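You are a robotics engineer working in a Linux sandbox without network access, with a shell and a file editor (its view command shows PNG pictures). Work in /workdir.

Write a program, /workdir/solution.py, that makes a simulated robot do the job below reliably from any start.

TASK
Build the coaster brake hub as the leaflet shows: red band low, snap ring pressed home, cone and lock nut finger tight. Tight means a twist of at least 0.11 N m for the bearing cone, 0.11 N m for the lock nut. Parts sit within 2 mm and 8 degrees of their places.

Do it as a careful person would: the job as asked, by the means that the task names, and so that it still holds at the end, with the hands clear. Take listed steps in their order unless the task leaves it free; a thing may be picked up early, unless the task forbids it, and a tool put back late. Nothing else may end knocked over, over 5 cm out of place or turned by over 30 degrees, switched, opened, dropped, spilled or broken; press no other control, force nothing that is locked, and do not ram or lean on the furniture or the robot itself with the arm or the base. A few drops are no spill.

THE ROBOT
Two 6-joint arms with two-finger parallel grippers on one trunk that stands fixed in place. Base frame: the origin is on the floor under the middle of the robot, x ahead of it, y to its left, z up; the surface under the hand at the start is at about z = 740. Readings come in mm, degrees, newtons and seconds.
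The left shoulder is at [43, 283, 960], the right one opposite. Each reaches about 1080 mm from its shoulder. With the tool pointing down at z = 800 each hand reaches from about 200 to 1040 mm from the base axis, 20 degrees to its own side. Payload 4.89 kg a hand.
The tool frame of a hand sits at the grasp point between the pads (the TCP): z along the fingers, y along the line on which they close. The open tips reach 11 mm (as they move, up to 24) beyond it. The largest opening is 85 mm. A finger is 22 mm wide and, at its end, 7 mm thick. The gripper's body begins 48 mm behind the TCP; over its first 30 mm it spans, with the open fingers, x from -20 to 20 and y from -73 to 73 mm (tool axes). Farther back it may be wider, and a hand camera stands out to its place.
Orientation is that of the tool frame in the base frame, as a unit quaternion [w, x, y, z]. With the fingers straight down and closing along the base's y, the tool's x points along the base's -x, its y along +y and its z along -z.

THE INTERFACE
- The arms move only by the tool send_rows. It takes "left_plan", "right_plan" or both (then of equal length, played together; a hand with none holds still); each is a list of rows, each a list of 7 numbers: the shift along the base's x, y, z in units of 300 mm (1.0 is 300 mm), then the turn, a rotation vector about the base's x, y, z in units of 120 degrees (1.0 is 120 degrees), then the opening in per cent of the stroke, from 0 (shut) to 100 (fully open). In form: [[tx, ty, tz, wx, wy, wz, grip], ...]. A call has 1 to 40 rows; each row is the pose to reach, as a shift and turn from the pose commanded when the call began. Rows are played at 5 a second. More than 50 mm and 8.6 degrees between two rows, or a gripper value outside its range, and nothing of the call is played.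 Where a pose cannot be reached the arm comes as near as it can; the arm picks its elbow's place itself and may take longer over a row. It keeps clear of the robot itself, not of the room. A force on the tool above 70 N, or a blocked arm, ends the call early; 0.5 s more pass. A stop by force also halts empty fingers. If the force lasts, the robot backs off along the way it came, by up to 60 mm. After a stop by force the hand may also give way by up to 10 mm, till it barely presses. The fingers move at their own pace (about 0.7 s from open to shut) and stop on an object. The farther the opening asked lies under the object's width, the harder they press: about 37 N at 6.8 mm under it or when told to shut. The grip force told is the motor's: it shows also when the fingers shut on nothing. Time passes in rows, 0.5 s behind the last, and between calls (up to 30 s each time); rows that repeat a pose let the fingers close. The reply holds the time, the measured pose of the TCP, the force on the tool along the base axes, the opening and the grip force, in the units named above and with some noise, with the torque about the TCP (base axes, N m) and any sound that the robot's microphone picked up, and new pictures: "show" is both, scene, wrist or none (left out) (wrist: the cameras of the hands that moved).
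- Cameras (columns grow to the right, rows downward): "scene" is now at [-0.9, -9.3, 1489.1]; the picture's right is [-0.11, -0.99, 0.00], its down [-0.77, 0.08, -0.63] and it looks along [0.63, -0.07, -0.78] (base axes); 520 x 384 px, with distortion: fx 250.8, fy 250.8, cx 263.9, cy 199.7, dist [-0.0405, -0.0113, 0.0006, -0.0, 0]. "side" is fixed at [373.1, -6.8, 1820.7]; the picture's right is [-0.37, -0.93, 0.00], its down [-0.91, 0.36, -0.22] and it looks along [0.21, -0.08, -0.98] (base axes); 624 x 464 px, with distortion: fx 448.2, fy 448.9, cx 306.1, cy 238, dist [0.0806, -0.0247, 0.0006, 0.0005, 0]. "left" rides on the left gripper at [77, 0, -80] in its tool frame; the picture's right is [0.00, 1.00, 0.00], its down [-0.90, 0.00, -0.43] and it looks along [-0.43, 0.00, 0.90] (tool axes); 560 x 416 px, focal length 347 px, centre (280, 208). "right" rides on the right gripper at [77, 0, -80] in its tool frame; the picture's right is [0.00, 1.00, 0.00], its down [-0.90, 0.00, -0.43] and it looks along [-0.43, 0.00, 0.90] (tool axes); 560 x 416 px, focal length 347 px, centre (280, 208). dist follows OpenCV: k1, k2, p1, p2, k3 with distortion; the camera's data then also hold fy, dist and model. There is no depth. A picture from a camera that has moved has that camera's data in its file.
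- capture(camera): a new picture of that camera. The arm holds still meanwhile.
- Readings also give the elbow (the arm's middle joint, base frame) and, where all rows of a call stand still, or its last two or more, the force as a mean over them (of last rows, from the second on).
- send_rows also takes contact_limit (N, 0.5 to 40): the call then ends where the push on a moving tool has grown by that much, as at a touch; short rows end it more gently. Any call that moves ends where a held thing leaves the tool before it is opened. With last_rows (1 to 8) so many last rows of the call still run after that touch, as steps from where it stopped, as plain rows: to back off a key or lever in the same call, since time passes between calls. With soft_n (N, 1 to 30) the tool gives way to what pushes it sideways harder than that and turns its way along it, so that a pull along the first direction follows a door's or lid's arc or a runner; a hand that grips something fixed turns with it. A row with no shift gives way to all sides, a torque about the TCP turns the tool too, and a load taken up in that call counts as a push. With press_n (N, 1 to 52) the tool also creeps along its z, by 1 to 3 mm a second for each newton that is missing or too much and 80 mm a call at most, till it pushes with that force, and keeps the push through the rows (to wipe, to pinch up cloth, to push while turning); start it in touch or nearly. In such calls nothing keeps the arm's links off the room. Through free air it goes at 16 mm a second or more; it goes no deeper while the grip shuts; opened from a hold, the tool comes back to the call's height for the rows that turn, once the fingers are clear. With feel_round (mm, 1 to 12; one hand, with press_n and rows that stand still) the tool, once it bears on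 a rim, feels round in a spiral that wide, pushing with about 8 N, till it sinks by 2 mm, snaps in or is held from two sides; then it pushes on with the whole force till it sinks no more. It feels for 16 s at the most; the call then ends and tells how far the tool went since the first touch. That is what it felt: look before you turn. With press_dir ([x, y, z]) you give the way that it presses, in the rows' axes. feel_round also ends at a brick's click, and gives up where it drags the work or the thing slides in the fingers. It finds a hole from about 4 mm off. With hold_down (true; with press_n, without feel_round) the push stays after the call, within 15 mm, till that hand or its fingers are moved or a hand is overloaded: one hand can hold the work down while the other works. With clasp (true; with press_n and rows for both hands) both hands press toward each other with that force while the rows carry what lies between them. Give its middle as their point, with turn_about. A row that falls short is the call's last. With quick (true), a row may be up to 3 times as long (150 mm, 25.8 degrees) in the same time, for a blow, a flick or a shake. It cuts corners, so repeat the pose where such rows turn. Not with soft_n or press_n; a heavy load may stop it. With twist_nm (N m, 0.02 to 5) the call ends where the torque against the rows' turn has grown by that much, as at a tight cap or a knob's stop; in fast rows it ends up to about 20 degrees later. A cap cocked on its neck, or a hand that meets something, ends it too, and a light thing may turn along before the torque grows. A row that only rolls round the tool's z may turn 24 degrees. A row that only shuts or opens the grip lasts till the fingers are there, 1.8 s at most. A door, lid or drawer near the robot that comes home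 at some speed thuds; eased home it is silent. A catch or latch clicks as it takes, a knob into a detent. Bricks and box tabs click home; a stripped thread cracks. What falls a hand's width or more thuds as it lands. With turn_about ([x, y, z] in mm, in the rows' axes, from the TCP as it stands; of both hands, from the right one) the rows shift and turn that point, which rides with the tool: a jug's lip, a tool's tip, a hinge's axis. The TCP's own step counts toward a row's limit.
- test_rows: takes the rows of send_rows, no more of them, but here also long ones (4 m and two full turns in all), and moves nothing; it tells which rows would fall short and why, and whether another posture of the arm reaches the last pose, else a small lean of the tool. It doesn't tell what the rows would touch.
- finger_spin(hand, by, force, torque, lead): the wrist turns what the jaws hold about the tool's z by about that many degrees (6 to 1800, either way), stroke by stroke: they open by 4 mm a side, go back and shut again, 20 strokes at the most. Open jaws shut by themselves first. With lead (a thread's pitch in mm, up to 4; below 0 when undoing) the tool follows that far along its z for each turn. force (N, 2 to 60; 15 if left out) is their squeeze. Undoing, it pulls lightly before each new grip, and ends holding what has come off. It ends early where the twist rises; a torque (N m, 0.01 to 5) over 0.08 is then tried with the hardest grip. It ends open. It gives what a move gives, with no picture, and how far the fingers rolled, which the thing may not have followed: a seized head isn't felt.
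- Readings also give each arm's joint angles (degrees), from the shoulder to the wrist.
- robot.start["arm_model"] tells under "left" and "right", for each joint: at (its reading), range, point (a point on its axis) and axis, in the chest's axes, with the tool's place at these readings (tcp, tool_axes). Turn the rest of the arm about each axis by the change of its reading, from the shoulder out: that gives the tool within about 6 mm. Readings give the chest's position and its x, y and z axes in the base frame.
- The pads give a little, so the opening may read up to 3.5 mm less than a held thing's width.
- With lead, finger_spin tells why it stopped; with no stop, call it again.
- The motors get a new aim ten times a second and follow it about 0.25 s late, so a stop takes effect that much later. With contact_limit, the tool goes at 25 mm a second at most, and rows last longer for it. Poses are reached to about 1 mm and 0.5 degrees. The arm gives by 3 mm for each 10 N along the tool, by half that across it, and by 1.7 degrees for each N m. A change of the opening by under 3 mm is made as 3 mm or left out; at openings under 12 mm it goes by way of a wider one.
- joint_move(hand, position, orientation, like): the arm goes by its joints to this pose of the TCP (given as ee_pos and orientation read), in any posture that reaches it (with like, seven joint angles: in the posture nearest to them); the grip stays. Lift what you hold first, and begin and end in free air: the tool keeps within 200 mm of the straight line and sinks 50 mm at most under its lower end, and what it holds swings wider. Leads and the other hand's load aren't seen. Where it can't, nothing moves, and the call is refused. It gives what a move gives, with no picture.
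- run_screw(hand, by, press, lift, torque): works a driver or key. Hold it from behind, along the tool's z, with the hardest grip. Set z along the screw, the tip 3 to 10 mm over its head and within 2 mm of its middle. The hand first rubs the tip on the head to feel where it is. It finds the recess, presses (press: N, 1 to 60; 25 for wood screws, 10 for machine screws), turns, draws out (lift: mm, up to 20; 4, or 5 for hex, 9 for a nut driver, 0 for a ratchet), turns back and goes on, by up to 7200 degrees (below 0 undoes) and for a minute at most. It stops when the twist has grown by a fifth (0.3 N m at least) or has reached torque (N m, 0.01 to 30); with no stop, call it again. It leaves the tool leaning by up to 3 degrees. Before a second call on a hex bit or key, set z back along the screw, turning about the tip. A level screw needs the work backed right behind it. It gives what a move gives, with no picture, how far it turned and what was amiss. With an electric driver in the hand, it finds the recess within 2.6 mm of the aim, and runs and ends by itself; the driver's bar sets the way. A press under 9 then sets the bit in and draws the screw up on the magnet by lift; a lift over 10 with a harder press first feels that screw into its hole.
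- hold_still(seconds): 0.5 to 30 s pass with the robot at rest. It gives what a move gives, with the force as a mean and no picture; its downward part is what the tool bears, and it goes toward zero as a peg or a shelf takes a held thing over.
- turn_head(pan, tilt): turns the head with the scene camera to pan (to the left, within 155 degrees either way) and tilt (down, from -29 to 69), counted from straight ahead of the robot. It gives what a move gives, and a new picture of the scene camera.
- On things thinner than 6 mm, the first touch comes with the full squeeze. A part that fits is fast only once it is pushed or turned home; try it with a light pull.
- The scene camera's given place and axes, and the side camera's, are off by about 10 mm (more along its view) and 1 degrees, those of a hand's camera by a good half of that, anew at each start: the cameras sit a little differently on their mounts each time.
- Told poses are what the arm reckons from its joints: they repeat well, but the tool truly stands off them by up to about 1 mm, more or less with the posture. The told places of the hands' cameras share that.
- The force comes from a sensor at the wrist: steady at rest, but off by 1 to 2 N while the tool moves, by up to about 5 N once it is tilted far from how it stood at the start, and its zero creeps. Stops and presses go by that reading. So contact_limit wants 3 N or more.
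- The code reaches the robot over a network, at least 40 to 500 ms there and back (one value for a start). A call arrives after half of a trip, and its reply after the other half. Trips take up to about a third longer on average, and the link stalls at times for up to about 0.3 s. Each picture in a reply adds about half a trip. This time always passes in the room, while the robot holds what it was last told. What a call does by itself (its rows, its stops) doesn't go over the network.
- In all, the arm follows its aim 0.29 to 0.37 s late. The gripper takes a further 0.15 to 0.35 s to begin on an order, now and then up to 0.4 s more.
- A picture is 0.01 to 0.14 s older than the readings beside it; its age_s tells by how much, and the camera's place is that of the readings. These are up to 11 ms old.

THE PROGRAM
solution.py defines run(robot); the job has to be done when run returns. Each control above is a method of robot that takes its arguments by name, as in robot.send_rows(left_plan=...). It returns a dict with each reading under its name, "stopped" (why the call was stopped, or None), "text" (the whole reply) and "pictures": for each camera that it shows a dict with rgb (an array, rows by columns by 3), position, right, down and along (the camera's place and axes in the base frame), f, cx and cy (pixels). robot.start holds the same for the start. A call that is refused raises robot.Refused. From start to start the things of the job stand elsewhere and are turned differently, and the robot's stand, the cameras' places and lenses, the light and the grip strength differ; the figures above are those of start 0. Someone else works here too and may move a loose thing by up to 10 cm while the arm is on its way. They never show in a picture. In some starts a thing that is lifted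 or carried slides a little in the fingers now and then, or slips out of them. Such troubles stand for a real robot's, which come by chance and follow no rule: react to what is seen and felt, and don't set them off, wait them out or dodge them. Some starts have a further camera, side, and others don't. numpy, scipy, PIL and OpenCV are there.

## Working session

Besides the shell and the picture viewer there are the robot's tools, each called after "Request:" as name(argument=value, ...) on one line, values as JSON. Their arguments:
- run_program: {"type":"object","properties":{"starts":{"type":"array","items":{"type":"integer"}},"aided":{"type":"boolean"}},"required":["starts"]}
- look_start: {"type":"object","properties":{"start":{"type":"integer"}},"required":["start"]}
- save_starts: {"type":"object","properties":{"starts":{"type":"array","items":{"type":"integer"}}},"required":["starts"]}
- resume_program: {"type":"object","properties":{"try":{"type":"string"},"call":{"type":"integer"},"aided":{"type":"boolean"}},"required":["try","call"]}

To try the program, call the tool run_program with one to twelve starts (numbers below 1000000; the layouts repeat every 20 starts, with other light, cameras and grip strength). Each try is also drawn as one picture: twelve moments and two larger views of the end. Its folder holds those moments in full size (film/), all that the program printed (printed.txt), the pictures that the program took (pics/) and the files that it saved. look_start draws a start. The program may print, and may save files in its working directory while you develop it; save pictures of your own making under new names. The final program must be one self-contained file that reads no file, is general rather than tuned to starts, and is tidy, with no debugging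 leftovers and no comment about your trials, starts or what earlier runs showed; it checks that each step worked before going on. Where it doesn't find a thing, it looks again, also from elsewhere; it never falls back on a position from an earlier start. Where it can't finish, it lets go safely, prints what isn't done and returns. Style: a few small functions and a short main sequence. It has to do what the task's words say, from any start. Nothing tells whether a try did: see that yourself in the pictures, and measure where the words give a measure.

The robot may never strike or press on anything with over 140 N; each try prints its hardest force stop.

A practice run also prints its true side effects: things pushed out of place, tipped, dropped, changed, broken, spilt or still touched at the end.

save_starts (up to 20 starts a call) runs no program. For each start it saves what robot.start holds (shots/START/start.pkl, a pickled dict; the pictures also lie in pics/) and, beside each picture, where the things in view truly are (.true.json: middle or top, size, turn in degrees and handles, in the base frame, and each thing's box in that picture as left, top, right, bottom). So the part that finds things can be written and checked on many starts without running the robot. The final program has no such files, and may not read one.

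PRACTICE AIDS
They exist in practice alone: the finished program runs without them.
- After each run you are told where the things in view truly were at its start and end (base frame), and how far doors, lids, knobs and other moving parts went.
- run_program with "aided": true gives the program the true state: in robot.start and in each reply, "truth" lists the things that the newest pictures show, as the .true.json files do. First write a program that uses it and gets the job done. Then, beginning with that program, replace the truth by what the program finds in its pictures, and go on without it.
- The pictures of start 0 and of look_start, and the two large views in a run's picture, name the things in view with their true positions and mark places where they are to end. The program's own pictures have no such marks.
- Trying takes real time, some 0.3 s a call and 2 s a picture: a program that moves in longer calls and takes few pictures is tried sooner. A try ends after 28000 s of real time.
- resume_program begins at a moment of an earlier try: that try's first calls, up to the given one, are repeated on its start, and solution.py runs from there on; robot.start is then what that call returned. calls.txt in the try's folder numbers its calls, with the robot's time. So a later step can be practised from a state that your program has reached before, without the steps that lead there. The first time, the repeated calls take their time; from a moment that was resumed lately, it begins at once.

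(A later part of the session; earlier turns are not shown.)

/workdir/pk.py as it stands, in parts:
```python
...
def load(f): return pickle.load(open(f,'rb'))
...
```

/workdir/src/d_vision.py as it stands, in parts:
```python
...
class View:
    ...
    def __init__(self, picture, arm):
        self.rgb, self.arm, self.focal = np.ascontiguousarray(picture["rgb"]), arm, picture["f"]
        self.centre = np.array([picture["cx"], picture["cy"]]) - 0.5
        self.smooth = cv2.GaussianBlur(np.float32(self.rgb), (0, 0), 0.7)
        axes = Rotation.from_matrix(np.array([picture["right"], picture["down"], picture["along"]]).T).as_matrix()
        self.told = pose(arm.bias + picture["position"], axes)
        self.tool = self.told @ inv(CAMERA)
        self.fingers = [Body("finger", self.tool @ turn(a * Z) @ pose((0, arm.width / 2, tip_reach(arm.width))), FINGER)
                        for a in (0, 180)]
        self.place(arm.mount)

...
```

View /workdir/runs/056_start61/film.png

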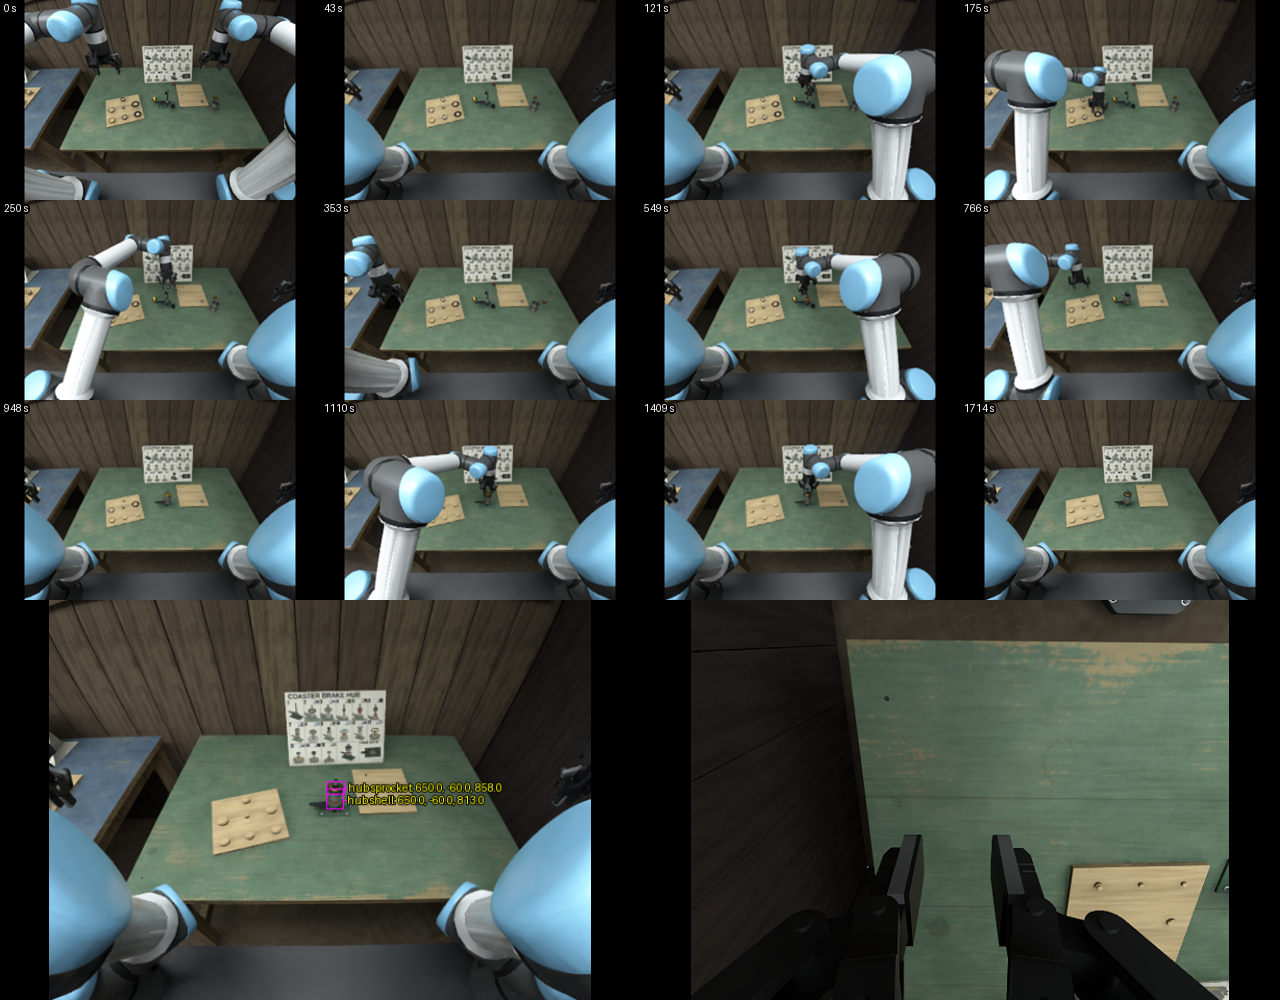

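```bash
cd /workdir; ls runs/056_start61 runs/056_start61/film; ls runs/056_start61/pics | wc -l; ls runs/056_start61/pics | head -8; tail -5 runs/056_start61/calls.txt; cat show.py
```

```text
runs/056_start61:
calls.txt
film
film.png
pics
printed.txt
solution.py

runs/056_start61/film:
00_0s.png
01_43s.png
02_121s.png
03_175s.png
04_250s.png
05_353s.png
06_549s.png
07_766s.png
08_948s.png
09_1110s.png
10_1409s.png
11_1714s.png
296
000_left.json
000_left.png
000_right.json
000_right.png
000_scene.json
000_scene.png
000_side.json
000_side.png
674 1703.8 s send_rows
675 1705.2 s send_rows
676 1707.0 s send_rows
677 1709.6 s send_rows
678 1713.5 s send_rows
from off import *
import sys
V=[v for v in views(sys.argv[1]) if str(v.n) in sys.argv[2:] or len(sys.argv)==2]
print([v.n for v in V])
ims=[bgr(v,0.7) for v in V]
for v,im in zip(V,ims): cv2.putText(im,str(v.n),(3,14),0,0.5,(0,255,255),1)
mont(ims,'v/m.png',3,1.0)
```

```bash
cd /workdir && cat runs/056_start61/pics/$(ls runs/056_start61/pics | grep json | sed -n 60p); echo; cat > ver.py <<'E'
"""python3 ver.py RUN:x,y ... -> v/m.png: per run one row of close-ups of the axle, taken after parts were put on"""
import sys,glob,json,cv2,numpy as np
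rows=[]
for a in sys.argv[1:]:
    run,xy=a.split(':'); x,y=map(float,xy.split(','))
    C=[]
    for f in sorted(glob.glob(f'runs/{run}/pics/*.json')):
        if not ('left' in f or 'right' in f): continue
        j=json.load(open(f)); e=np.array(j['position']); R=np.array([j['right'],j['down'],j['along']])
        p=R@(np.array([x,y,818.])-e)
        if p[2]<90 or p[2]>240: continue
        u=p[:2]/p[2]*j['f']+[j['cx'],j['cy']]
        if abs(u[0]-280)>50 or not 60<u[1]<300 or R[2,2]<-0.93: continue
        im=cv2.imread(f[:-4]+'png'); s=p[2]/j['f']*0.85
        c=cv2.warpAffine(im,np.array([[s*1.5,0,60-u[0]*s*1.5],[0,s*1.5,80-u[1]*s*1.5]]),(120,160))
        c=np.uint8(255*(c/255.)**0.7); cv2.putText(c,f.split('/')[-1][:3],(2,12),0,0.4,(0,255,255),1); C.append(c)
    C=C[6:]
    C=[C[int(k)] for k in np.linspace(0,len(C)-1,12)]
    r=np.hstack(C); cv2.putText(r,run,(2,155),0,0.4,(255,255,255),1); rows.append(r)
cv2.imwrite('v/m.png',np.vstack(rows))
E
python3 ver.py 056_start61:650,-60 056_start62:700,-10
```

```text
{"position": [599.4, 407.1, 1100.3], "right": [1.0, 0.003, 0.0005], "down": [0.0025, -0.9032, 0.4293], "along": [0.0018, -0.4293, -0.9032], "f": 347.1, "cx": 280.0, "cy": 208.0, "age_s": 0.108}
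```

View /workdir/v/m.png

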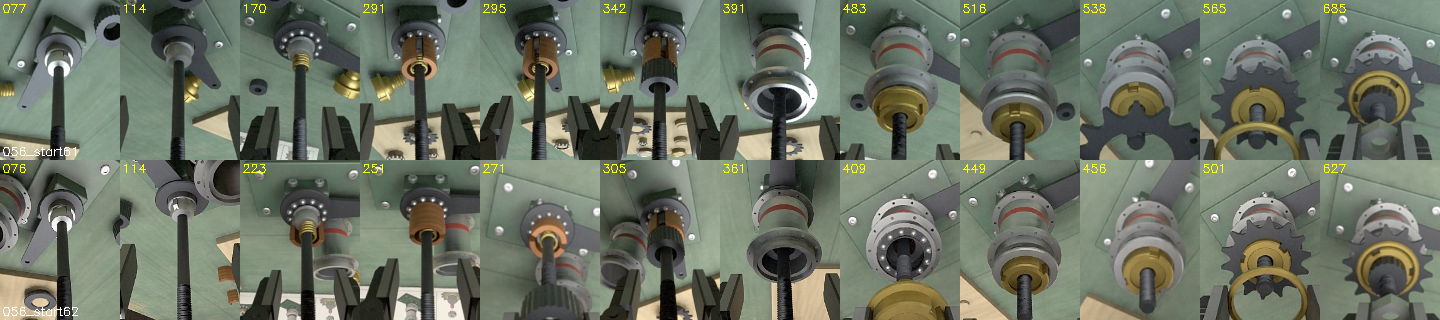

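Request:
run_program(starts=[64,65,66,70,71,72,74,76])

```text
start 64: the program ran to its end; ended at 1595 s after 637 calls; force stops 0; side effects: none; picture: runs/057_start64/film.png
truly, at the start (base frame, mm): large dust cover middle [601.0, 174.0, 764.0], turned -64.0 degrees; large ball ring middle [562.0, 255.0, 765.0], turned -64.0 degrees; clutch spring middle [611.0, -343.0, 748.0], turned 0.0 degrees; brake shoe middle [441.0, -204.0, 753.0], turned -85.0 degrees; brake shoe middle [650.0, -166.0, 765.0], turned 69.0 degrees; clutch cone middle [610.0, -46.0, 755.0], turned -95.0 degrees; hub shell middle [738.0, -188.0, 776.0], turned -35.0 degrees; large ball ring middle [717.0, 325.0, 765.0], turned -64.0 degrees; driver middle [451.0, -85.0, 760.0], turned 74.0 degrees; small dust cover middle [605.0, 371.0, 763.0], turned -64.0 degrees; hub sprocket middle [687.0, 216.0, 765.0], turned -64.0 degrees; small ball ring middle [643.0, 294.0, 764.0], turned -64.0 degrees; snap ring middle [524.0, 331.0, 764.0], turned -64.0 degrees; bearing cone middle [580.0, -437.0, 745.0], turned 93.0 degrees; lock nut middle [504.0, -278.0, 762.0], turned -89.0 degrees; ring board middle [637.0, 289.0, 753.0], turned -64.0 degrees
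truly, at the end (base frame, mm): large dust cover middle [550.0, -11.0, 776.0], turned -105.0 degrees; large ball ring middle [551.0, -11.0, 781.0], turned -166.0 degrees; clutch spring middle [550.0, -11.0, 803.0], turned -87.0 degrees; brake shoe middle [560.0, -9.0, 798.0], turned -88.0 degrees; brake shoe middle [541.0, -11.0, 798.0], turned 91.0 degrees; clutch cone middle [550.0, -11.0, 819.0], turned -33.0 degrees; hub shell middle [551.0, -10.0, 813.0], turned -7.0 degrees; large ball ring middle [551.0, -11.0, 847.0], turned -91.0 degrees; driver middle [551.0, -10.0, 844.0], turned 79.0 degrees; small dust cover middle [551.0, -11.0, 855.0], turned -117.0 degrees; hub sprocket middle [551.0, -11.0, 858.0], turned -41.0 degrees; small ball ring middle [550.0, -10.0, 863.0], turned -164.0 degrees; snap ring middle [551.0, -10.0, 861.0], turned -117.0 degrees; bearing cone middle [550.0, -10.0, 872.0], turned 141.0 degrees; lock nut middle [550.0, -10.0, 882.0], turned -61.0 degrees
The hub is built.

start 65: the program ran to its end; ended at 1492 s after 605 calls; force stops 0; side effects: none; picture: runs/057_start65/film.png
truly, at the start (base frame, mm): large dust cover middle [584.0, 175.0, 764.0], turned -73.0 degrees; large ball ring middle [558.0, 261.0, 765.0], turned -73.0 degrees; clutch spring middle [470.0, -129.0, 747.0], turned 146.0 degrees; brake shoe middle [579.0, -187.0, 765.0], turned 149.0 degrees; brake shoe middle [510.0, -224.0, 765.0], turned 111.0 degrees; clutch cone middle [778.0, -273.0, 752.0], turned 30.0 degrees; hub shell middle [625.0, -85.0, 775.0], turned -85.0 degrees; large ball ring middle [722.0, 306.0, 765.0], turned -73.0 degrees; driver middle [677.0, -375.0, 760.0], turned 143.0 degrees; small dust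 cover middle [619.0, 369.0, 763.0], turned -73.0 degrees; hub sprocket middle [675.0, 203.0, 765.0], turned -73.0 degrees; small ball ring middle [644.0, 288.0, 764.0], turned -73.0 degrees; snap ring middle [533.0, 342.0, 764.0], turned -73.0 degrees; bearing cone middle [331.0, -207.0, 745.0], turned 41.0 degrees; lock nut middle [525.0, -290.0, 762.0], turned -90.0 degrees; ring board middle [637.0, 283.0, 753.0], turned -73.0 degrees
truly, at the end (base frame, mm): large dust cover middle [551.0, -10.0, 776.0], turned -104.0 degrees; large ball ring middle [551.0, -10.0, 781.0], turned -119.0 degrees; clutch spring middle [551.0, -10.0, 803.0], turned 161.0 degrees; brake shoe middle [560.0, -10.0, 798.0], turned -89.0 degrees; brake shoe middle [541.0, -9.0, 798.0], turned 88.0 degrees; clutch cone middle [550.0, -10.0, 819.0], turned 89.0 degrees; hub shell middle [551.0, -10.0, 813.0], turned -80.0 degrees; large ball ring middle [551.0, -10.0, 847.0], turned -104.0 degrees; driver middle [551.0, -10.0, 844.0], turned -172.0 degrees; small dust cover middle [551.0, -10.0, 855.0], turned -119.0 degrees; hub sprocket middle [551.0, -10.0, 858.0], turned -51.0 degrees; small ball ring middle [551.0, -10.0, 863.0], turned -91.0 degrees; snap ring middle [551.0, -10.0, 861.0], turned -119.0 degrees; bearing cone middle [550.0, -10.0, 872.0], turned 58.0 degrees; lock nut middle [550.0, -10.0, 882.0], turned -60.0 degrees
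The hub is built.

start 66: the program ran to its end; ended at 1956 s after 809 calls; force stops 0; side effects: none; picture: runs/057_start66/film.png
truly, at the start (base frame, mm): large dust cover middle [506.0, 296.0, 764.0], turned -119.0 degrees; large ball ring middle [550.0, 374.0, 765.0], turned -119.0 degrees; clutch spring middle [852.0, -305.0, 747.0], turned -75.0 degrees; brake shoe middle [699.0, 52.0, 747.0], turned -95.0 degrees; brake shoe middle [727.0, -343.0, 747.0], turned -6.0 degrees; clutch cone middle [809.0, -91.0, 755.0], turned -147.0 degrees; hub shell middle [830.0, -239.0, 780.0], turned 33.0 degrees; large ball ring middle [696.0, 287.0, 765.0], turned -119.0 degrees; driver middle [780.0, 78.0, 760.0], turned -176.0 degrees; small dust cover middle [670.0, 405.0, 763.0], turned -119.0 degrees; hub sprocket middle [589.0, 250.0, 765.0], turned -119.0 degrees; small ball ring middle [629.0, 331.0, 764.0], turned -119.0 degrees; snap ring middle [592.0, 449.0, 764.0], turned -119.0 degrees; bearing cone middle [818.0, 24.0, 745.0], turned 7.0 degrees; lock nut middle [591.0, -278.0, 762.0], turned -90.0 degrees; hub parts board middle [679.0, -213.0, 754.0], turned -90.0 degrees
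truly, at the end (base frame, mm): large dust cover middle [650.0, 40.0, 776.0], turned -163.0 degrees; large ball ring middle [650.0, 40.0, 781.0], turned 171.0 degrees; clutch spring middle [650.0, 40.0, 803.0], turned -30.0 degrees; brake shoe middle [660.0, 40.0, 798.0], turned -90.0 degrees; brake shoe middle [641.0, 40.0, 798.0], turned 88.0 degrees; clutch cone middle [650.0, 40.0, 819.0], turned -41.0 degrees; hub shell middle [650.0, 40.0, 813.0], turned 11.0 degrees; large ball ring middle [651.0, 40.0, 847.0], turned -134.0 degrees; driver middle [651.0, 40.0, 844.0], turned -174.0 degrees; small dust cover middle [651.0, 40.0, 855.0], turned 164.0 degrees; hub sprocket middle [651.0, 40.0, 858.0], turned -177.0 degrees; small ball ring middle [651.0, 41.0, 863.0], turned -167.0 degrees; snap ring middle [651.0, 40.0, 861.0], turned -105.0 degrees; bearing cone middle [650.0, 40.0, 872.0], turned 8.0 degrees; lock nut middle [650.0, 40.0, 882.0], turned -60.0 degrees
Trouble: the right arm was stopped: stopped in row 10 (right hand): the held thing left the tool; the commanded pose is now the measured one.
The hub is built.

start 70: the program ran to its end; ended at 1754 s after 730 calls; force stops 0; side effects: none; picture: runs/057_start70/film.png
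truly, at the start (base frame, mm): large dust cover middle [609.0, 228.0, 764.0], turned -66.0 degrees; large ball ring middle [572.0, 311.0, 765.0], turned -66.0 degrees; clutch spring middle [517.0, 53.0, 747.0], turned 31.0 degrees; brake shoe middle [549.0, -43.0, 753.0], turned 139.0 degrees; brake shoe middle [489.0, -102.0, 747.0], turned -7.0 degrees; clutch cone middle [749.0, 32.0, 752.0], turned 68.0 degrees; hub shell middle [656.0, 25.0, 778.0], turned 47.0 degrees; large ball ring middle [730.0, 375.0, 765.0], turned -66.0 degrees; driver middle [689.0, -306.0, 760.0], turned 110.0 degrees; small dust cover middle [620.0, 425.0, 763.0], turned -66.0 degrees; hub sprocket middle [696.0, 267.0, 765.0], turned -66.0 degrees; small ball ring middle [655.0, 347.0, 764.0], turned -66.0 degrees; snap ring middle [538.0, 389.0, 764.0], turned -66.0 degrees; bearing cone middle [550.0, -197.0, 757.0], turned -18.0 degrees; lock nut middle [496.0, -315.0, 762.0], turned -71.0 degrees; hub parts board middle [558.0, -225.0, 754.0], turned -71.0 degrees
truly, at the end (base frame, mm): large dust cover middle [600.0, 40.0, 776.0], turned 164.0 degrees; large ball ring middle [600.0, 40.0, 781.0], turned -151.0 degrees; clutch spring middle [600.0, 40.0, 803.0], turned -66.0 degrees; brake shoe middle [609.0, 39.0, 798.0], turned -90.0 degrees; brake shoe middle [591.0, 40.0, 798.0], turned 89.0 degrees; clutch cone middle [600.0, 40.0, 819.0], turned -5.0 degrees; hub shell middle [600.0, 40.0, 813.0], turned 16.0 degrees; large ball ring middle [600.0, 40.0, 847.0], turned -104.0 degrees; driver middle [599.0, 40.0, 844.0], turned 136.0 degrees; small dust cover middle [600.0, 39.0, 855.0], turned -111.0 degrees; hub sprocket middle [600.0, 40.0, 858.0], turned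 -104.0 degrees; small ball ring middle [599.0, 39.0, 863.0], turned -59.0 degrees; snap ring middle [599.0, 40.0, 861.0], turned -119.0 degrees; bearing cone middle [600.0, 40.0, 872.0], turned -1.0 degrees; lock nut middle [600.0, 40.0, 882.0], turned 0.0 degrees
Trouble: the left arm was stopped: stopped in row 10 (left hand): the held thing left the tool; the commanded pose is now the measured one.
The hub is built.

start 71: the program ran to its end; ended at 1558 s after 601 calls; force stops 0; side effects: none; picture: runs/057_start71/film.png
truly, at the start (base frame, mm): large dust cover middle [551.0, 9.0, 764.0], turned -63.0 degrees; large ball ring middle [510.0, 90.0, 765.0], turned -63.0 degrees; clutch spring middle [571.0, -486.0, 759.0], turned -80.0 degrees; brake shoe middle [485.0, -114.0, 753.0], turned 95.0 degrees; brake shoe middle [485.0, -441.0, 753.0], turned -3.0 degrees; clutch cone middle [537.0, -161.0, 752.0], turned -16.0 degrees; hub shell middle [784.0, -142.0, 775.0], turned 146.0 degrees; large ball ring middle [663.0, 163.0, 765.0], turned -63.0 degrees; driver middle [752.0, -219.0, 760.0], turned -171.0 degrees; small dust cover middle [551.0, 206.0, 763.0], turned -63.0 degrees; hub sprocket middle [635.0, 53.0, 765.0], turned -63.0 degrees; small ball ring middle [590.0, 131.0, 764.0], turned -63.0 degrees; snap ring middle [471.0, 165.0, 764.0], turned -63.0 degrees; bearing cone middle [570.0, -352.0, 757.0], turned 9.0 degrees; lock nut middle [535.0, -455.0, 762.0], turned -110.0 degrees; hub parts board middle [640.0, -425.0, 754.0], turned -110.0 degrees
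truly, at the end (base frame, mm): large dust cover middle [599.0, -160.0, 776.0], turned -137.0 degrees; large ball ring middle [600.0, -160.0, 781.0], turned -73.0 degrees; clutch spring middle [600.0, -160.0, 803.0], turned -50.0 degrees; brake shoe middle [609.0, -160.0, 798.0], turned -91.0 degrees; brake shoe middle [591.0, -160.0, 798.0], turned 89.0 degrees; clutch cone middle [600.0, -160.0, 819.0], turned -16.0 degrees; hub shell middle [600.0, -160.0, 813.0], turned 149.0 degrees; large ball ring middle [600.0, -160.0, 847.0], turned -87.0 degrees; driver middle [600.0, -161.0, 844.0], turned -159.0 degrees; small dust cover middle [599.0, -161.0, 855.0], turned -120.0 degrees; hub sprocket middle [599.0, -161.0, 858.0], turned -39.0 degrees; small ball ring middle [600.0, -161.0, 863.0], turned -76.0 degrees; snap ring middle [600.0, -161.0, 861.0], turned -75.0 degrees; bearing cone middle [600.0, -160.0, 872.0], turned -4.0 degrees; lock nut middle [600.0, -160.0, 882.0], turned -75.0 degrees
The hub is built.

start 72: the program ran to its end; ended at 1723 s after 606 calls; force stops 0; side effects: none; picture: runs/057_start72/film.png
truly, at the start (base frame, mm): large dust cover middle [642.0, 144.0, 764.0], turned -85.0 degrees; large ball ring middle [635.0, 234.0, 765.0], turned -85.0 degrees; clutch spring middle [523.0, -84.0, 747.0], turned 65.0 degrees; brake shoe middle [589.0, -148.0, 753.0], turned 157.0 degrees; brake shoe middle [503.0, -173.0, 753.0], turned -149.0 degrees; clutch cone middle [501.0, -127.0, 752.0], turned 164.0 degrees; hub shell middle [706.0, -238.0, 787.0], turned 78.0 degrees; large ball ring middle [804.0, 243.0, 765.0], turned -85.0 degrees; driver middle [717.0, -10.0, 760.0], turned 157.0 degrees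; small dust cover middle [717.0, 326.0, 763.0], turned -85.0 degrees; hub sprocket middle [737.0, 152.0, 765.0], turned -85.0 degrees; small ball ring middle [724.0, 242.0, 764.0], turned -85.0 degrees; snap ring middle [628.0, 319.0, 764.0], turned -85.0 degrees; bearing cone middle [597.0, -239.0, 757.0], turned -56.0 degrees; lock nut middle [575.0, -340.0, 762.0], turned -90.0 degrees; ring board middle [717.0, 238.0, 753.0], turned -85.0 degrees
truly, at the end (base frame, mm): large dust cover middle [600.0, -60.0, 776.0], turned -122.0 degrees; large ball ring middle [600.0, -59.0, 781.0], turned -118.0 degrees; clutch spring middle [600.0, -59.0, 803.0], turned 141.0 degrees; brake shoe middle [591.0, -60.0, 798.0], turned 91.0 degrees; brake shoe middle [610.0, -59.0, 798.0], turned -90.0 degrees; clutch cone middle [600.0, -60.0, 819.0], turned 178.0 degrees; hub shell middle [600.0, -60.0, 813.0], turned 96.0 degrees; large ball ring middle [600.0, -60.0, 847.0], turned -108.0 degrees; driver middle [601.0, -60.0, 844.0], turned 156.0 degrees; small dust cover middle [601.0, -60.0, 855.0], turned -118.0 degrees; hub sprocket middle [601.0, -60.0, 858.0], turned -85.0 degrees; small ball ring middle [600.0, -60.0, 863.0], turned -91.0 degrees; snap ring middle [601.0, -60.0, 861.0], turned -121.0 degrees; bearing cone middle [600.0, -60.0, 872.0], turned -40.0 degrees; lock nut middle [600.0, -60.0, 882.0], turned -75.0 degrees
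The hub is built.

start 74: the program ran to its end; ended at 1612 s after 631 calls; force stops 0; side effects: none; picture: runs/057_start74/film.png
truly, at the start (base frame, mm): large dust cover middle [538.0, 215.0, 764.0], turned -117.0 degrees; large ball ring middle [579.0, 295.0, 765.0], turned -117.0 degrees; clutch spring middle [815.0, -3.0, 747.0], turned 79.0 degrees; brake shoe middle [589.0, -135.0, 753.0], turned -24.0 degrees; brake shoe middle [578.0, -263.0, 765.0], turned -102.0 degrees; clutch cone middle [886.0, -168.0, 752.0], turned 102.0 degrees; hub shell middle [733.0, -439.0, 787.0], turned -114.0 degrees; large ball ring middle [728.0, 213.0, 765.0], turned -117.0 degrees; driver middle [816.0, -103.0, 760.0], turned 118.0 degrees; small dust cover middle [698.0, 329.0, 763.0], turned -117.0 degrees; hub sprocket middle [622.0, 171.0, 765.0], turned -117.0 degrees; small ball ring middle [659.0, 254.0, 764.0], turned -117.0 degrees; snap ring middle [618.0, 370.0, 764.0], turned -117.0 degrees; bearing cone middle [779.0, -239.0, 757.0], turned -92.0 degrees; lock nut middle [571.0, -382.0, 762.0], turned -97.0 degrees; ring board middle [651.0, 255.0, 753.0], turned -117.0 degrees
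truly, at the end (base frame, mm): large dust cover middle [651.0, -60.0, 776.0], turned -32.0 degrees; large ball ring middle [651.0, -60.0, 781.0], turned -118.0 degrees; clutch spring middle [651.0, -60.0, 803.0], turned 172.0 degrees; brake shoe middle [641.0, -60.0, 798.0], turned 91.0 degrees; brake shoe middle [660.0, -60.0, 798.0], turned -89.0 degrees; clutch cone middle [650.0, -60.0, 819.0], turned 106.0 degrees; hub shell middle [651.0, -60.0, 813.0], turned -82.0 degrees; large ball ring middle [651.0, -60.0, 847.0], turned -137.0 degrees; driver middle [651.0, -60.0, 844.0], turned 120.0 degrees; small dust cover middle [651.0, -60.0, 855.0], turned -119.0 degrees; hub sprocket middle [651.0, -60.0, 858.0], turned -120.0 degrees; small ball ring middle [651.0, -60.0, 863.0], turned -121.0 degrees; snap ring middle [651.0, -60.0, 861.0], turned -164.0 degrees; bearing cone middle [650.0, -60.0, 872.0], turned -76.0 degrees; lock nut middle [650.0, -60.0, 882.0], turned -75.0 degrees
The hub is built.

start 76: the program ran to its end; ended at 2105 s after 854 calls; force stops 0; side effects: none; picture: runs/057_start76/film.png
truly, at the start (base frame, mm): large dust cover middle [449.0, 279.0, 764.0], turned -104.0 degrees; large ball ring middle [471.0, 366.0, 765.0], turned -104.0 degrees; clutch spring middle [830.0, -275.0, 747.0], turned 9.0 degrees; brake shoe middle [518.0, 95.0, 753.0], turned -61.0 degrees; brake shoe middle [825.0, -133.0, 747.0], turned -77.0 degrees; clutch cone middle [610.0, 0.0, 758.0], turned -152.0 degrees; hub shell middle [786.0, 25.0, 775.0], turned 61.0 degrees; large ball ring middle [634.0, 320.0, 765.0], turned -104.0 degrees; driver middle [633.0, -259.0, 772.0], turned -147.0 degrees; small dust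 cover middle [579.0, 427.0, 763.0], turned -104.0 degrees; hub sprocket middle [541.0, 256.0, 765.0], turned -104.0 degrees; small ball ring middle [558.0, 344.0, 764.0], turned -104.0 degrees; snap ring middle [492.0, 449.0, 764.0], turned -104.0 degrees; bearing cone middle [491.0, -173.0, 745.0], turned 180.0 degrees; lock nut middle [574.0, -243.0, 762.0], turned -96.0 degrees; hub parts board middle [667.0, -187.0, 754.0], turned -96.0 degrees
truly, at the end (base frame, mm): large dust cover middle [600.0, 39.0, 776.0], turned -149.0 degrees; large ball ring middle [601.0, 40.0, 781.0], turned -165.0 degrees; clutch spring middle [600.0, 40.0, 803.0], turned 99.0 degrees; brake shoe middle [610.0, 40.0, 798.0], turned -88.0 degrees; brake shoe middle [591.0, 40.0, 798.0], turned 91.0 degrees; clutch cone middle [600.0, 40.0, 819.0], turned -122.0 degrees; hub shell middle [601.0, 39.0, 813.0], turned 44.0 degrees; large ball ring middle [600.0, 40.0, 847.0], turned -138.0 degrees; driver middle [600.0, 40.0, 844.0], turned -120.0 degrees; small dust cover middle [601.0, 40.0, 855.0], turned -125.0 degrees; hub sprocket middle [600.0, 41.0, 858.0], turned -120.0 degrees; small ball ring middle [601.0, 40.0, 863.0], turned -148.0 degrees; snap ring middle [600.0, 40.0, 861.0], turned 148.0 degrees; bearing cone middle [600.0, 40.0, 872.0], turned -165.0 degrees; lock nut middle [600.0, 40.0, 882.0], turned -57.0 degrees; ring board middle [550.0, 344.0, 753.0], turned -104.0 degrees
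Trouble: the hub sprocket does not go down.
The hub is built.
```

```bash
cd /workdir; python3 ver.py 057_start64:550,-10 057_start65:550,-10 057_start66:650,40 057_start70:600,40 057_start71:600,-160 057_start72:600,-60 057_start74:650,-60 057_start76:600,40
```

```text
(no output)
```

View /workdir/v/m.png

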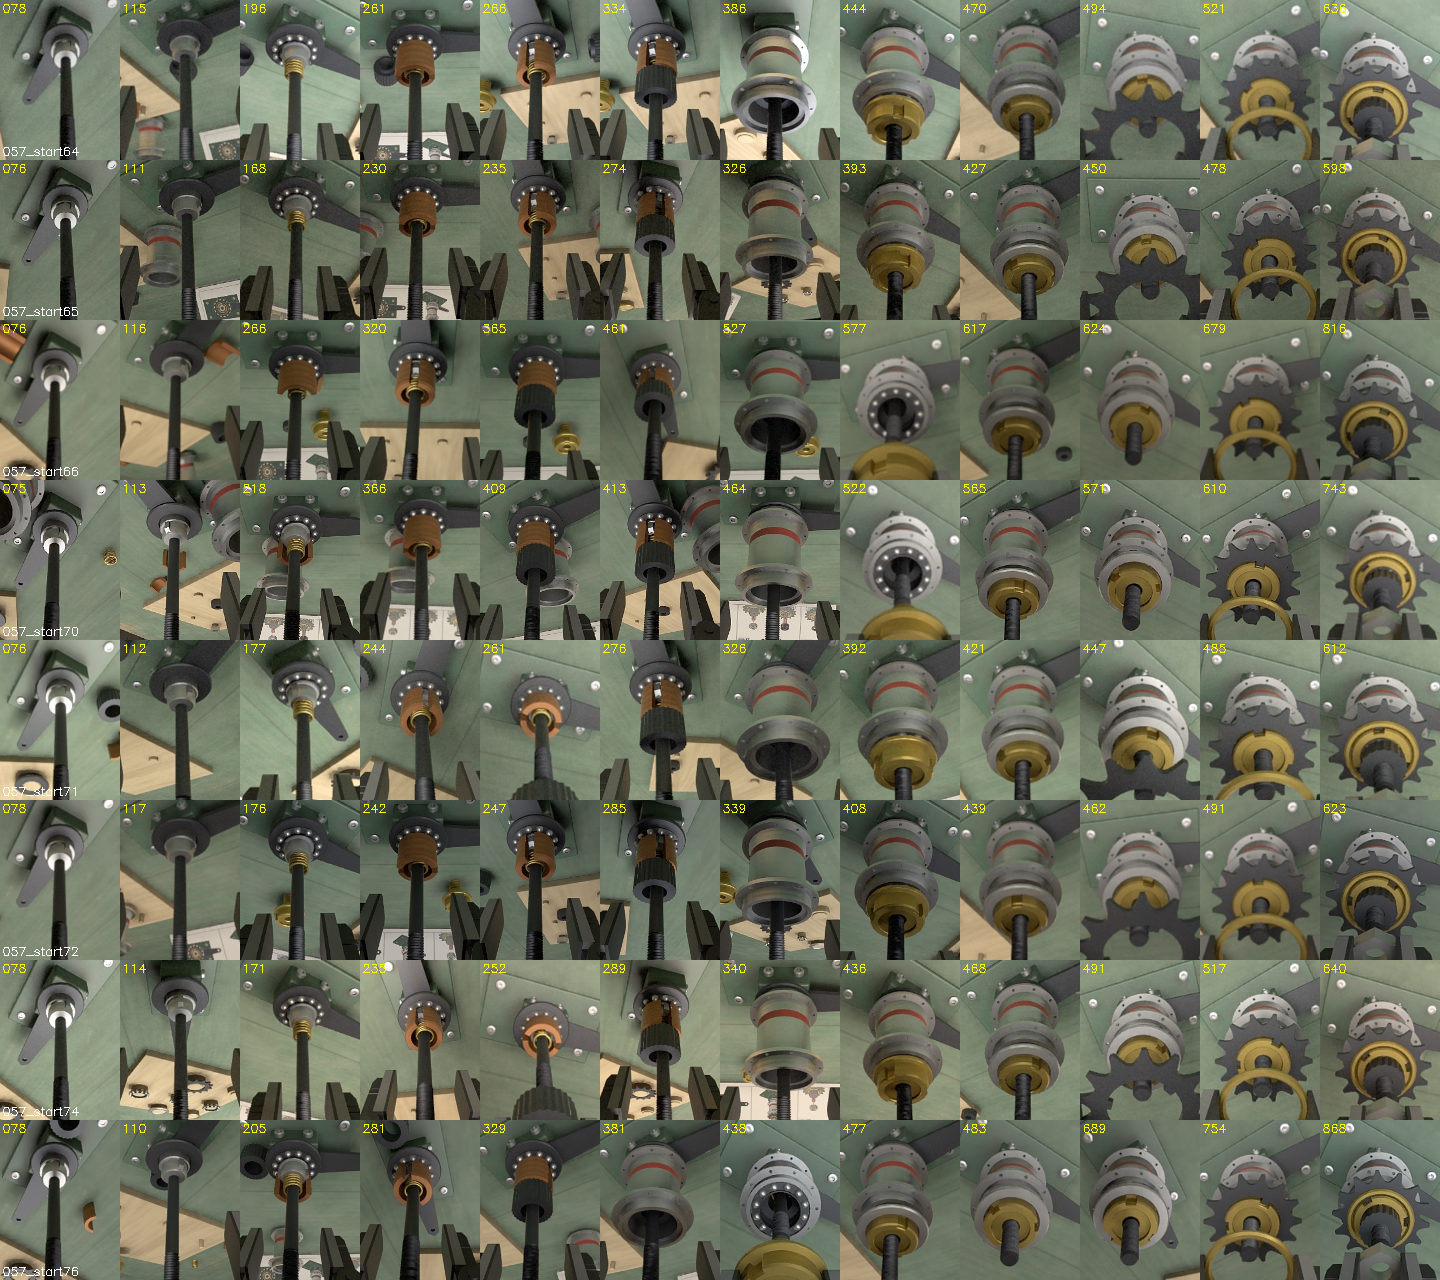

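```bash
cd /workdir && ls runs/057_start76/pics | grep png | awk -F_ '$1>=478 && $1<=760' | tr '\n' ' '; python3 - <<'E'
import glob,cv2,numpy as np
F=[f for f in sorted(glob.glob('runs/057_start76/pics/*.png')) if 483<=int(f.split('/')[-1][:3])<=740]
F=F[:9]+F[-11:]
ims=[]
for f in F:
    im=cv2.imread(f)[60:380,120:440]; im=cv2.resize(np.uint8(255*(im/255.)**0.7),(256,256)); cv2.putText(im,f.split('/')[-1][:8],(2,14),0,0.5,(0,255,255),1); ims.append(im)
cv2.imwrite('v/m.png',np.vstack([np.hstack(ims[i:i+5]) for i in range(0,20,5)]))
E
```

```text
479_left.png 481_left.png 483_left.png 485_left.png 487_left.png 491_left.png 498_left.png 627_left.png 639_left.png 641_left.png 643_left.png 645_left.png 647_left.png 649_left.png 651_left.png 653_left.png 655_left.png 657_left.png 661_right.png 664_right.png 667_right.png 669_right.png 672_right.png 674_right.png 676_right.png 678_right.png 680_right.png 682_right.png 685_left.png 687_left.png 689_left.png 691_left.png 693_left.png 696_left.png 703_left.png 737_left.png 739_left.png 741_left.png 743_left.png 746_left.png 754_left.png 
```

View /workdir/v/m.png

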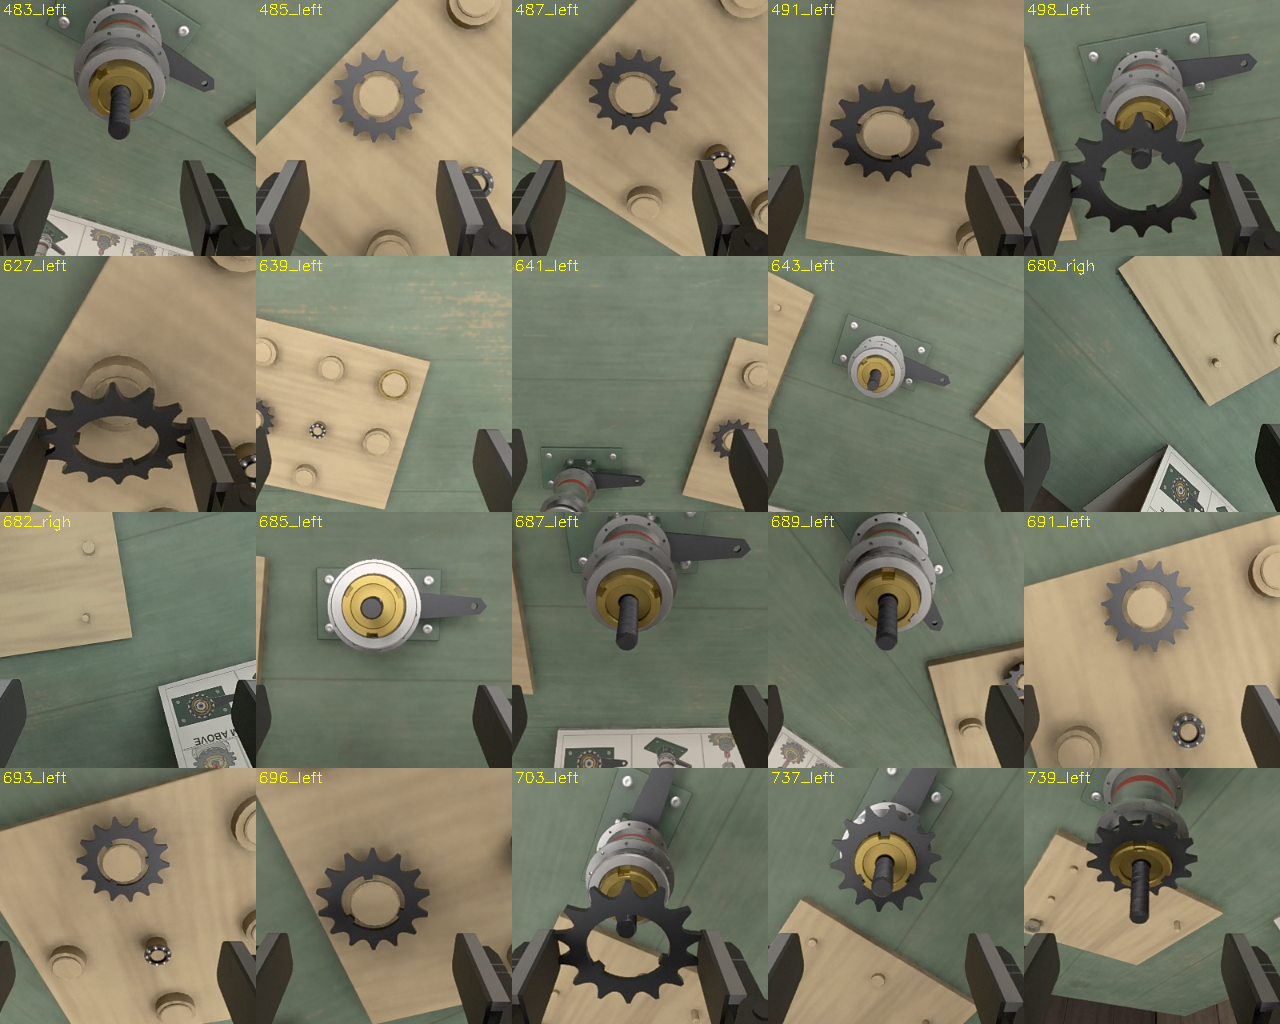

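Request:
run_program(starts=[77,78,80,83,87])

```text
start 77: the program ran to its end; ended at 1693 s after 722 calls; force stops 1, the hardest at 70 N; side effects: none; picture: runs/058_start77/film.png
truly, at the start (base frame, mm): large dust cover middle [625.0, 125.0, 764.0], turned -103.0 degrees; large ball ring middle [645.0, 213.0, 765.0], turned -103.0 degrees; clutch spring middle [722.0, -192.0, 747.0], turned 102.0 degrees; brake shoe middle [683.0, -8.0, 753.0], turned -93.0 degrees; brake shoe middle [641.0, -465.0, 753.0], turned 95.0 degrees; clutch cone middle [638.0, -99.0, 752.0], turned -86.0 degrees; hub shell middle [911.0, -264.0, 776.0], turned -8.0 degrees; large ball ring middle [810.0, 171.0, 765.0], turned -103.0 degrees; driver middle [737.0, -459.0, 760.0], turned 56.0 degrees; small dust cover middle [751.0, 276.0, 763.0], turned -103.0 degrees; hub sprocket middle [718.0, 104.0, 765.0], turned -103.0 degrees; small ball ring middle [733.0, 193.0, 764.0], turned -103.0 degrees; snap ring middle [664.0, 296.0, 764.0], turned -103.0 degrees; bearing cone middle [556.0, -191.0, 745.0], turned 166.0 degrees; lock nut middle [675.0, -390.0, 762.0], turned -90.0 degrees; ring board middle [725.0, 192.0, 753.0], turned -103.0 degrees
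truly, at the end (base frame, mm): large dust cover middle [700.0, -110.0, 776.0], turned -14.0 degrees; large ball ring middle [699.0, -110.0, 781.0], turned -47.0 degrees; clutch spring middle [700.0, -110.0, 803.0], turned 179.0 degrees; brake shoe middle [709.0, -110.0, 798.0], turned -90.0 degrees; brake shoe middle [690.0, -110.0, 798.0], turned 87.0 degrees; clutch cone middle [700.0, -110.0, 819.0], turned -87.0 degrees; hub shell middle [699.0, -110.0, 813.0], turned 4.0 degrees; large ball ring middle [700.0, -110.0, 847.0], turned 15.0 degrees; driver middle [700.0, -111.0, 844.0], turned 87.0 degrees; small dust cover middle [700.0, -110.0, 855.0], turned -118.0 degrees; hub sprocket middle [700.0, -110.0, 858.0], turned -152.0 degrees; small ball ring middle [701.0, -111.0, 863.0], turned -120.0 degrees; snap ring middle [700.0, -111.0, 861.0], turned -112.0 degrees; bearing cone middle [700.0, -110.0, 872.0], turned 168.0 degrees; lock nut middle [700.0, -110.0, 882.0], turned -75.0 degrees
Trouble: the left arm was stopped: stopped in row 3 (left hand): the force on the tool passed its limit at 70 N (the readings are from after the stop); the commanded pose is now the measured one.
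Trouble: the left arm was stopped: stopped in row 15 (left hand): the held thing left the tool; the commanded pose is now the measured one.
The hub is built.

start 78: the program ran to its end; ended at 1647 s after 668 calls; force stops 0; side effects: none; picture: runs/058_start78/film.png
truly, at the start (base frame, mm): large dust cover middle [498.0, 109.0, 764.0], turned -106.0 degrees; large ball ring middle [523.0, 195.0, 765.0], turned -106.0 degrees; clutch spring middle [840.0, -262.0, 759.0], turned -131.0 degrees; brake shoe middle [809.0, -365.0, 765.0], turned 56.0 degrees; brake shoe middle [668.0, -221.0, 765.0], turned 133.0 degrees; clutch cone middle [774.0, -22.0, 752.0], turned 57.0 degrees; hub shell middle [539.0, -187.0, 775.0], turned -8.0 degrees; large ball ring middle [685.0, 145.0, 765.0], turned -106.0 degrees; driver middle [824.0, -95.0, 760.0], turned 156.0 degrees; small dust cover middle [632.0, 253.0, 763.0], turned -106.0 degrees; hub sprocket middle [590.0, 83.0, 765.0], turned -106.0 degrees; small ball ring middle [609.0, 171.0, 764.0], turned -106.0 degrees; snap ring middle [545.0, 277.0, 764.0], turned -106.0 degrees; bearing cone middle [676.0, -27.0, 751.0], turned 2.0 degrees; lock nut middle [662.0, -316.0, 762.0], turned -95.0 degrees; ring board middle [601.0, 171.0, 753.0], turned -106.0 degrees
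truly, at the end (base frame, mm): large dust cover middle [650.0, -60.0, 776.0], turned -15.0 degrees; large ball ring middle [650.0, -60.0, 781.0], turned -118.0 degrees; clutch spring middle [651.0, -60.0, 803.0], turned -56.0 degrees; brake shoe middle [641.0, -60.0, 798.0], turned 90.0 degrees; brake shoe middle [660.0, -60.0, 798.0], turned -92.0 degrees; clutch cone middle [651.0, -60.0, 819.0], turned 57.0 degrees; hub shell middle [650.0, -60.0, 813.0], turned -5.0 degrees; large ball ring middle [650.0, -60.0, 847.0], turned -119.0 degrees; driver middle [650.0, -60.0, 844.0], turned 159.0 degrees; small dust cover middle [650.0, -60.0, 855.0], turned -118.0 degrees; hub sprocket middle [650.0, -60.0, 858.0], turned -81.0 degrees; small ball ring middle [650.0, -60.0, 863.0], turned -120.0 degrees; snap ring middle [650.0, -60.0, 861.0], turned -120.0 degrees; bearing cone middle [650.0, -60.0, 872.0], turned 4.0 degrees; lock nut middle [650.0, -60.0, 882.0], turned -76.0 degrees
Trouble: the brake shoe is no longer where it was.
The hub is built.

start 80: the program ran to its end; ended at 1657 s after 606 calls; force stops 0; side effects: none; picture: runs/058_start80/film.png
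truly, at the start (base frame, mm): large dust cover middle [503.0, 59.0, 764.0], turned -88.0 degrees; large ball ring middle [499.0, 149.0, 765.0], turned -88.0 degrees; clutch spring middle [462.0, -23.0, 747.0], turned 69.0 degrees; brake shoe middle [674.0, -195.0, 753.0], turned 10.0 degrees; brake shoe middle [780.0, -304.0, 753.0], turned 52.0 degrees; clutch cone middle [755.0, -73.0, 752.0], turned -117.0 degrees; hub shell middle [734.0, -491.0, 775.0], turned -154.0 degrees; large ball ring middle [669.0, 151.0, 765.0], turned -88.0 degrees; driver middle [596.0, -217.0, 760.0], turned -105.0 degrees; small dust cover middle [586.0, 238.0, 763.0], turned -88.0 degrees; hub sprocket middle [598.0, 63.0, 765.0], turned -88.0 degrees; small ball ring middle [589.0, 153.0, 764.0], turned -88.0 degrees; snap ring middle [496.0, 234.0, 764.0], turned -88.0 degrees; bearing cone middle [745.0, -370.0, 745.0], turned -168.0 degrees; lock nut middle [494.0, -512.0, 762.0], turned -83.0 degrees; ring board middle [582.0, 150.0, 753.0], turned -88.0 degrees
truly, at the end (base frame, mm): large dust cover middle [550.0, -160.0, 776.0], turned -165.0 degrees; large ball ring middle [550.0, -160.0, 781.0], turned -119.0 degrees; clutch spring middle [550.0, -161.0, 803.0], turned 54.0 degrees; brake shoe middle [541.0, -160.0, 798.0], turned 88.0 degrees; brake shoe middle [559.0, -160.0, 798.0], turned -90.0 degrees; clutch cone middle [550.0, -160.0, 819.0], turned -71.0 degrees; hub shell middle [550.0, -160.0, 813.0], turned -122.0 degrees; large ball ring middle [550.0, -161.0, 847.0], turned -101.0 degrees; driver middle [549.0, -160.0, 844.0], turned -66.0 degrees; small dust cover middle [549.0, -160.0, 855.0], turned -133.0 degrees; hub sprocket middle [549.0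, -160.0, 858.0], turned -66.0 degrees; small ball ring middle [549.0, -160.0, 863.0], turned -135.0 degrees; snap ring middle [549.0, -160.0, 861.0], turned -134.0 degrees; bearing cone middle [550.0, -160.0, 872.0], turned -153.0 degrees; lock nut middle [550.0, -160.0, 882.0], turned -16.0 degrees; hub parts board middle [573.0, -437.0, 754.0], turned -83.0 degrees
The hub is built.

start 83: the program ran to its end; ended at 1785 s after 689 calls; force stops 0; side effects: none; picture: runs/058_start83/film.png
truly, at the start (base frame, mm): large dust cover middle [605.0, 62.0, 764.0], turned -60.0 degrees; large ball ring middle [561.0, 141.0, 765.0], turned -60.0 degrees; clutch spring middle [711.0, -42.0, 747.0], turned 33.0 degrees; brake shoe middle [678.0, -336.0, 765.0], turned 91.0 degrees; brake shoe middle [511.0, -462.0, 753.0], turned 164.0 degrees; clutch cone middle [453.0, -372.0, 752.0], turned 4.0 degrees; hub shell middle [646.0, -77.0, 775.0], turned -49.0 degrees; large ball ring middle [711.0, 220.0, 765.0], turned -60.0 degrees; driver middle [548.0, -214.0, 772.0], turned -28.0 degrees; small dust cover middle [597.0, 259.0, 763.0], turned -60.0 degrees; hub sprocket middle [688.0, 109.0, 765.0], turned -60.0 degrees; small ball ring middle [639.0, 185.0, 764.0], turned -60.0 degrees; snap ring middle [519.0, 214.0, 764.0], turned -60.0 degrees; bearing cone middle [452.0, -284.0, 745.0], turned -15.0 degrees; lock nut middle [563.0, -382.0, 762.0], turned -85.0 degrees; ring board middle [634.0, 179.0, 753.0], turned -60.0 degrees
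truly, at the end (base frame, mm): large dust cover middle [549.0, -110.0, 776.0], turned -135.0 degrees; large ball ring middle [550.0, -110.0, 781.0], turned -88.0 degrees; clutch spring middle [551.0, -110.0, 803.0], turned 63.0 degrees; brake shoe middle [559.0, -110.0, 798.0], turned -88.0 degrees; clutch cone middle [550.0, -110.0, 819.0], turned 36.0 degrees; hub shell middle [550.0, -110.0, 813.0], turned -46.0 degrees; large ball ring middle [550.0, -110.0, 847.0], turned -88.0 degrees; driver middle [551.0, -110.0, 844.0], turned -21.0 degrees; small dust cover middle [551.0, -110.0, 855.0], turned -113.0 degrees; hub sprocket middle [551.0, -110.0, 858.0], turned -22.0 degrees; small ball ring middle [550.0, -110.0, 863.0], turned -91.0 degrees; snap ring middle [551.0, -110.0, 861.0], turned -76.0 degrees; bearing cone middle [550.0, -110.0, 872.0], turned 0.0 degrees; lock nut middle [550.0, -110.0, 882.0], turned -74.0 degrees
Trouble: the lock nut is not down on its seat.
The hub is built.

start 87: the program ran to its end; ended at 2155 s after 936 calls; force stops 0; side effects: none; picture: runs/058_start87/film.png
truly, at the start (base frame, mm): large dust cover middle [467.0, -37.0, 764.0], turned -82.0 degrees; large ball ring middle [455.0, 53.0, 765.0], turned -82.0 degrees; clutch spring middle [766.0, -259.0, 747.0], turned 23.0 degrees; brake shoe middle [644.0, -392.0, 765.0], turned -112.0 degrees; brake shoe middle [594.0, -438.0, 765.0], turned -73.0 degrees; clutch cone middle [763.0, -62.0, 752.0], turned 12.0 degrees; hub shell middle [438.0, -377.0, 775.0], turned 16.0 degrees; large ball ring middle [624.0, 70.0, 765.0], turned -82.0 degrees; driver middle [601.0, -517.0, 760.0], turned -98.0 degrees; small dust cover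 middle [533.0, 149.0, 763.0], turned -82.0 degrees; hub sprocket middle [561.0, -24.0, 765.0], turned -82.0 degrees; small ball ring middle [544.0, 64.0, 764.0], turned -82.0 degrees; snap ring middle [444.0, 137.0, 764.0], turned -82.0 degrees; bearing cone middle [584.0, -157.0, 751.0], turned 35.0 degrees; lock nut middle [555.0, -419.0, 762.0], turned -87.0 degrees; hub parts board middle [638.0, -349.0, 754.0], turned -87.0 degrees
truly, at the end (base frame, mm): large dust cover middle [550.0, -159.0, 776.0], turned -150.0 degrees; large ball ring middle [550.0, -160.0, 781.0], turned -46.0 degrees; clutch spring middle [550.0, -160.0, 803.0], turned 22.0 degrees; brake shoe middle [540.0, -160.0, 798.0], turned 91.0 degrees; brake shoe middle [559.0, -160.0, 798.0], turned -91.0 degrees; clutch cone middle [550.0, -160.0, 819.0], turned 75.0 degrees; hub shell middle [550.0, -159.0, 813.0], turned 94.0 degrees; large ball ring middle [550.0, -160.0, 847.0], turned -104.0 degrees; driver middle [550.0, -160.0, 844.0], turned -69.0 degrees; small dust cover middle [550.0, -160.0, 855.0], turned -133.0 degrees; hub sprocket middle [550.0, -160.0, 858.0], turned -69.0 degrees; small ball ring middle [551.0, -160.0, 863.0], turned -46.0 degrees; snap ring middle [550.0, -160.0, 861.0], turned -119.0 degrees; bearing cone middle [550.0, -160.0, 872.0], turned 52.0 degrees; lock nut middle [550.0, -160.0, 882.0], turned -75.0 degrees
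Trouble: the brake shoe is no longer where it was.
Trouble: the right arm was stopped: stopped in row 5 (right hand): the held thing left the tool; the commanded pose is now the measured one.
Trouble: the right arm was stopped: stopped in row 4 (right hand): the held thing left the tool; the commanded pose is now the measured one.
Trouble: the hub shell is no longer where it was.
The hub is built.
```

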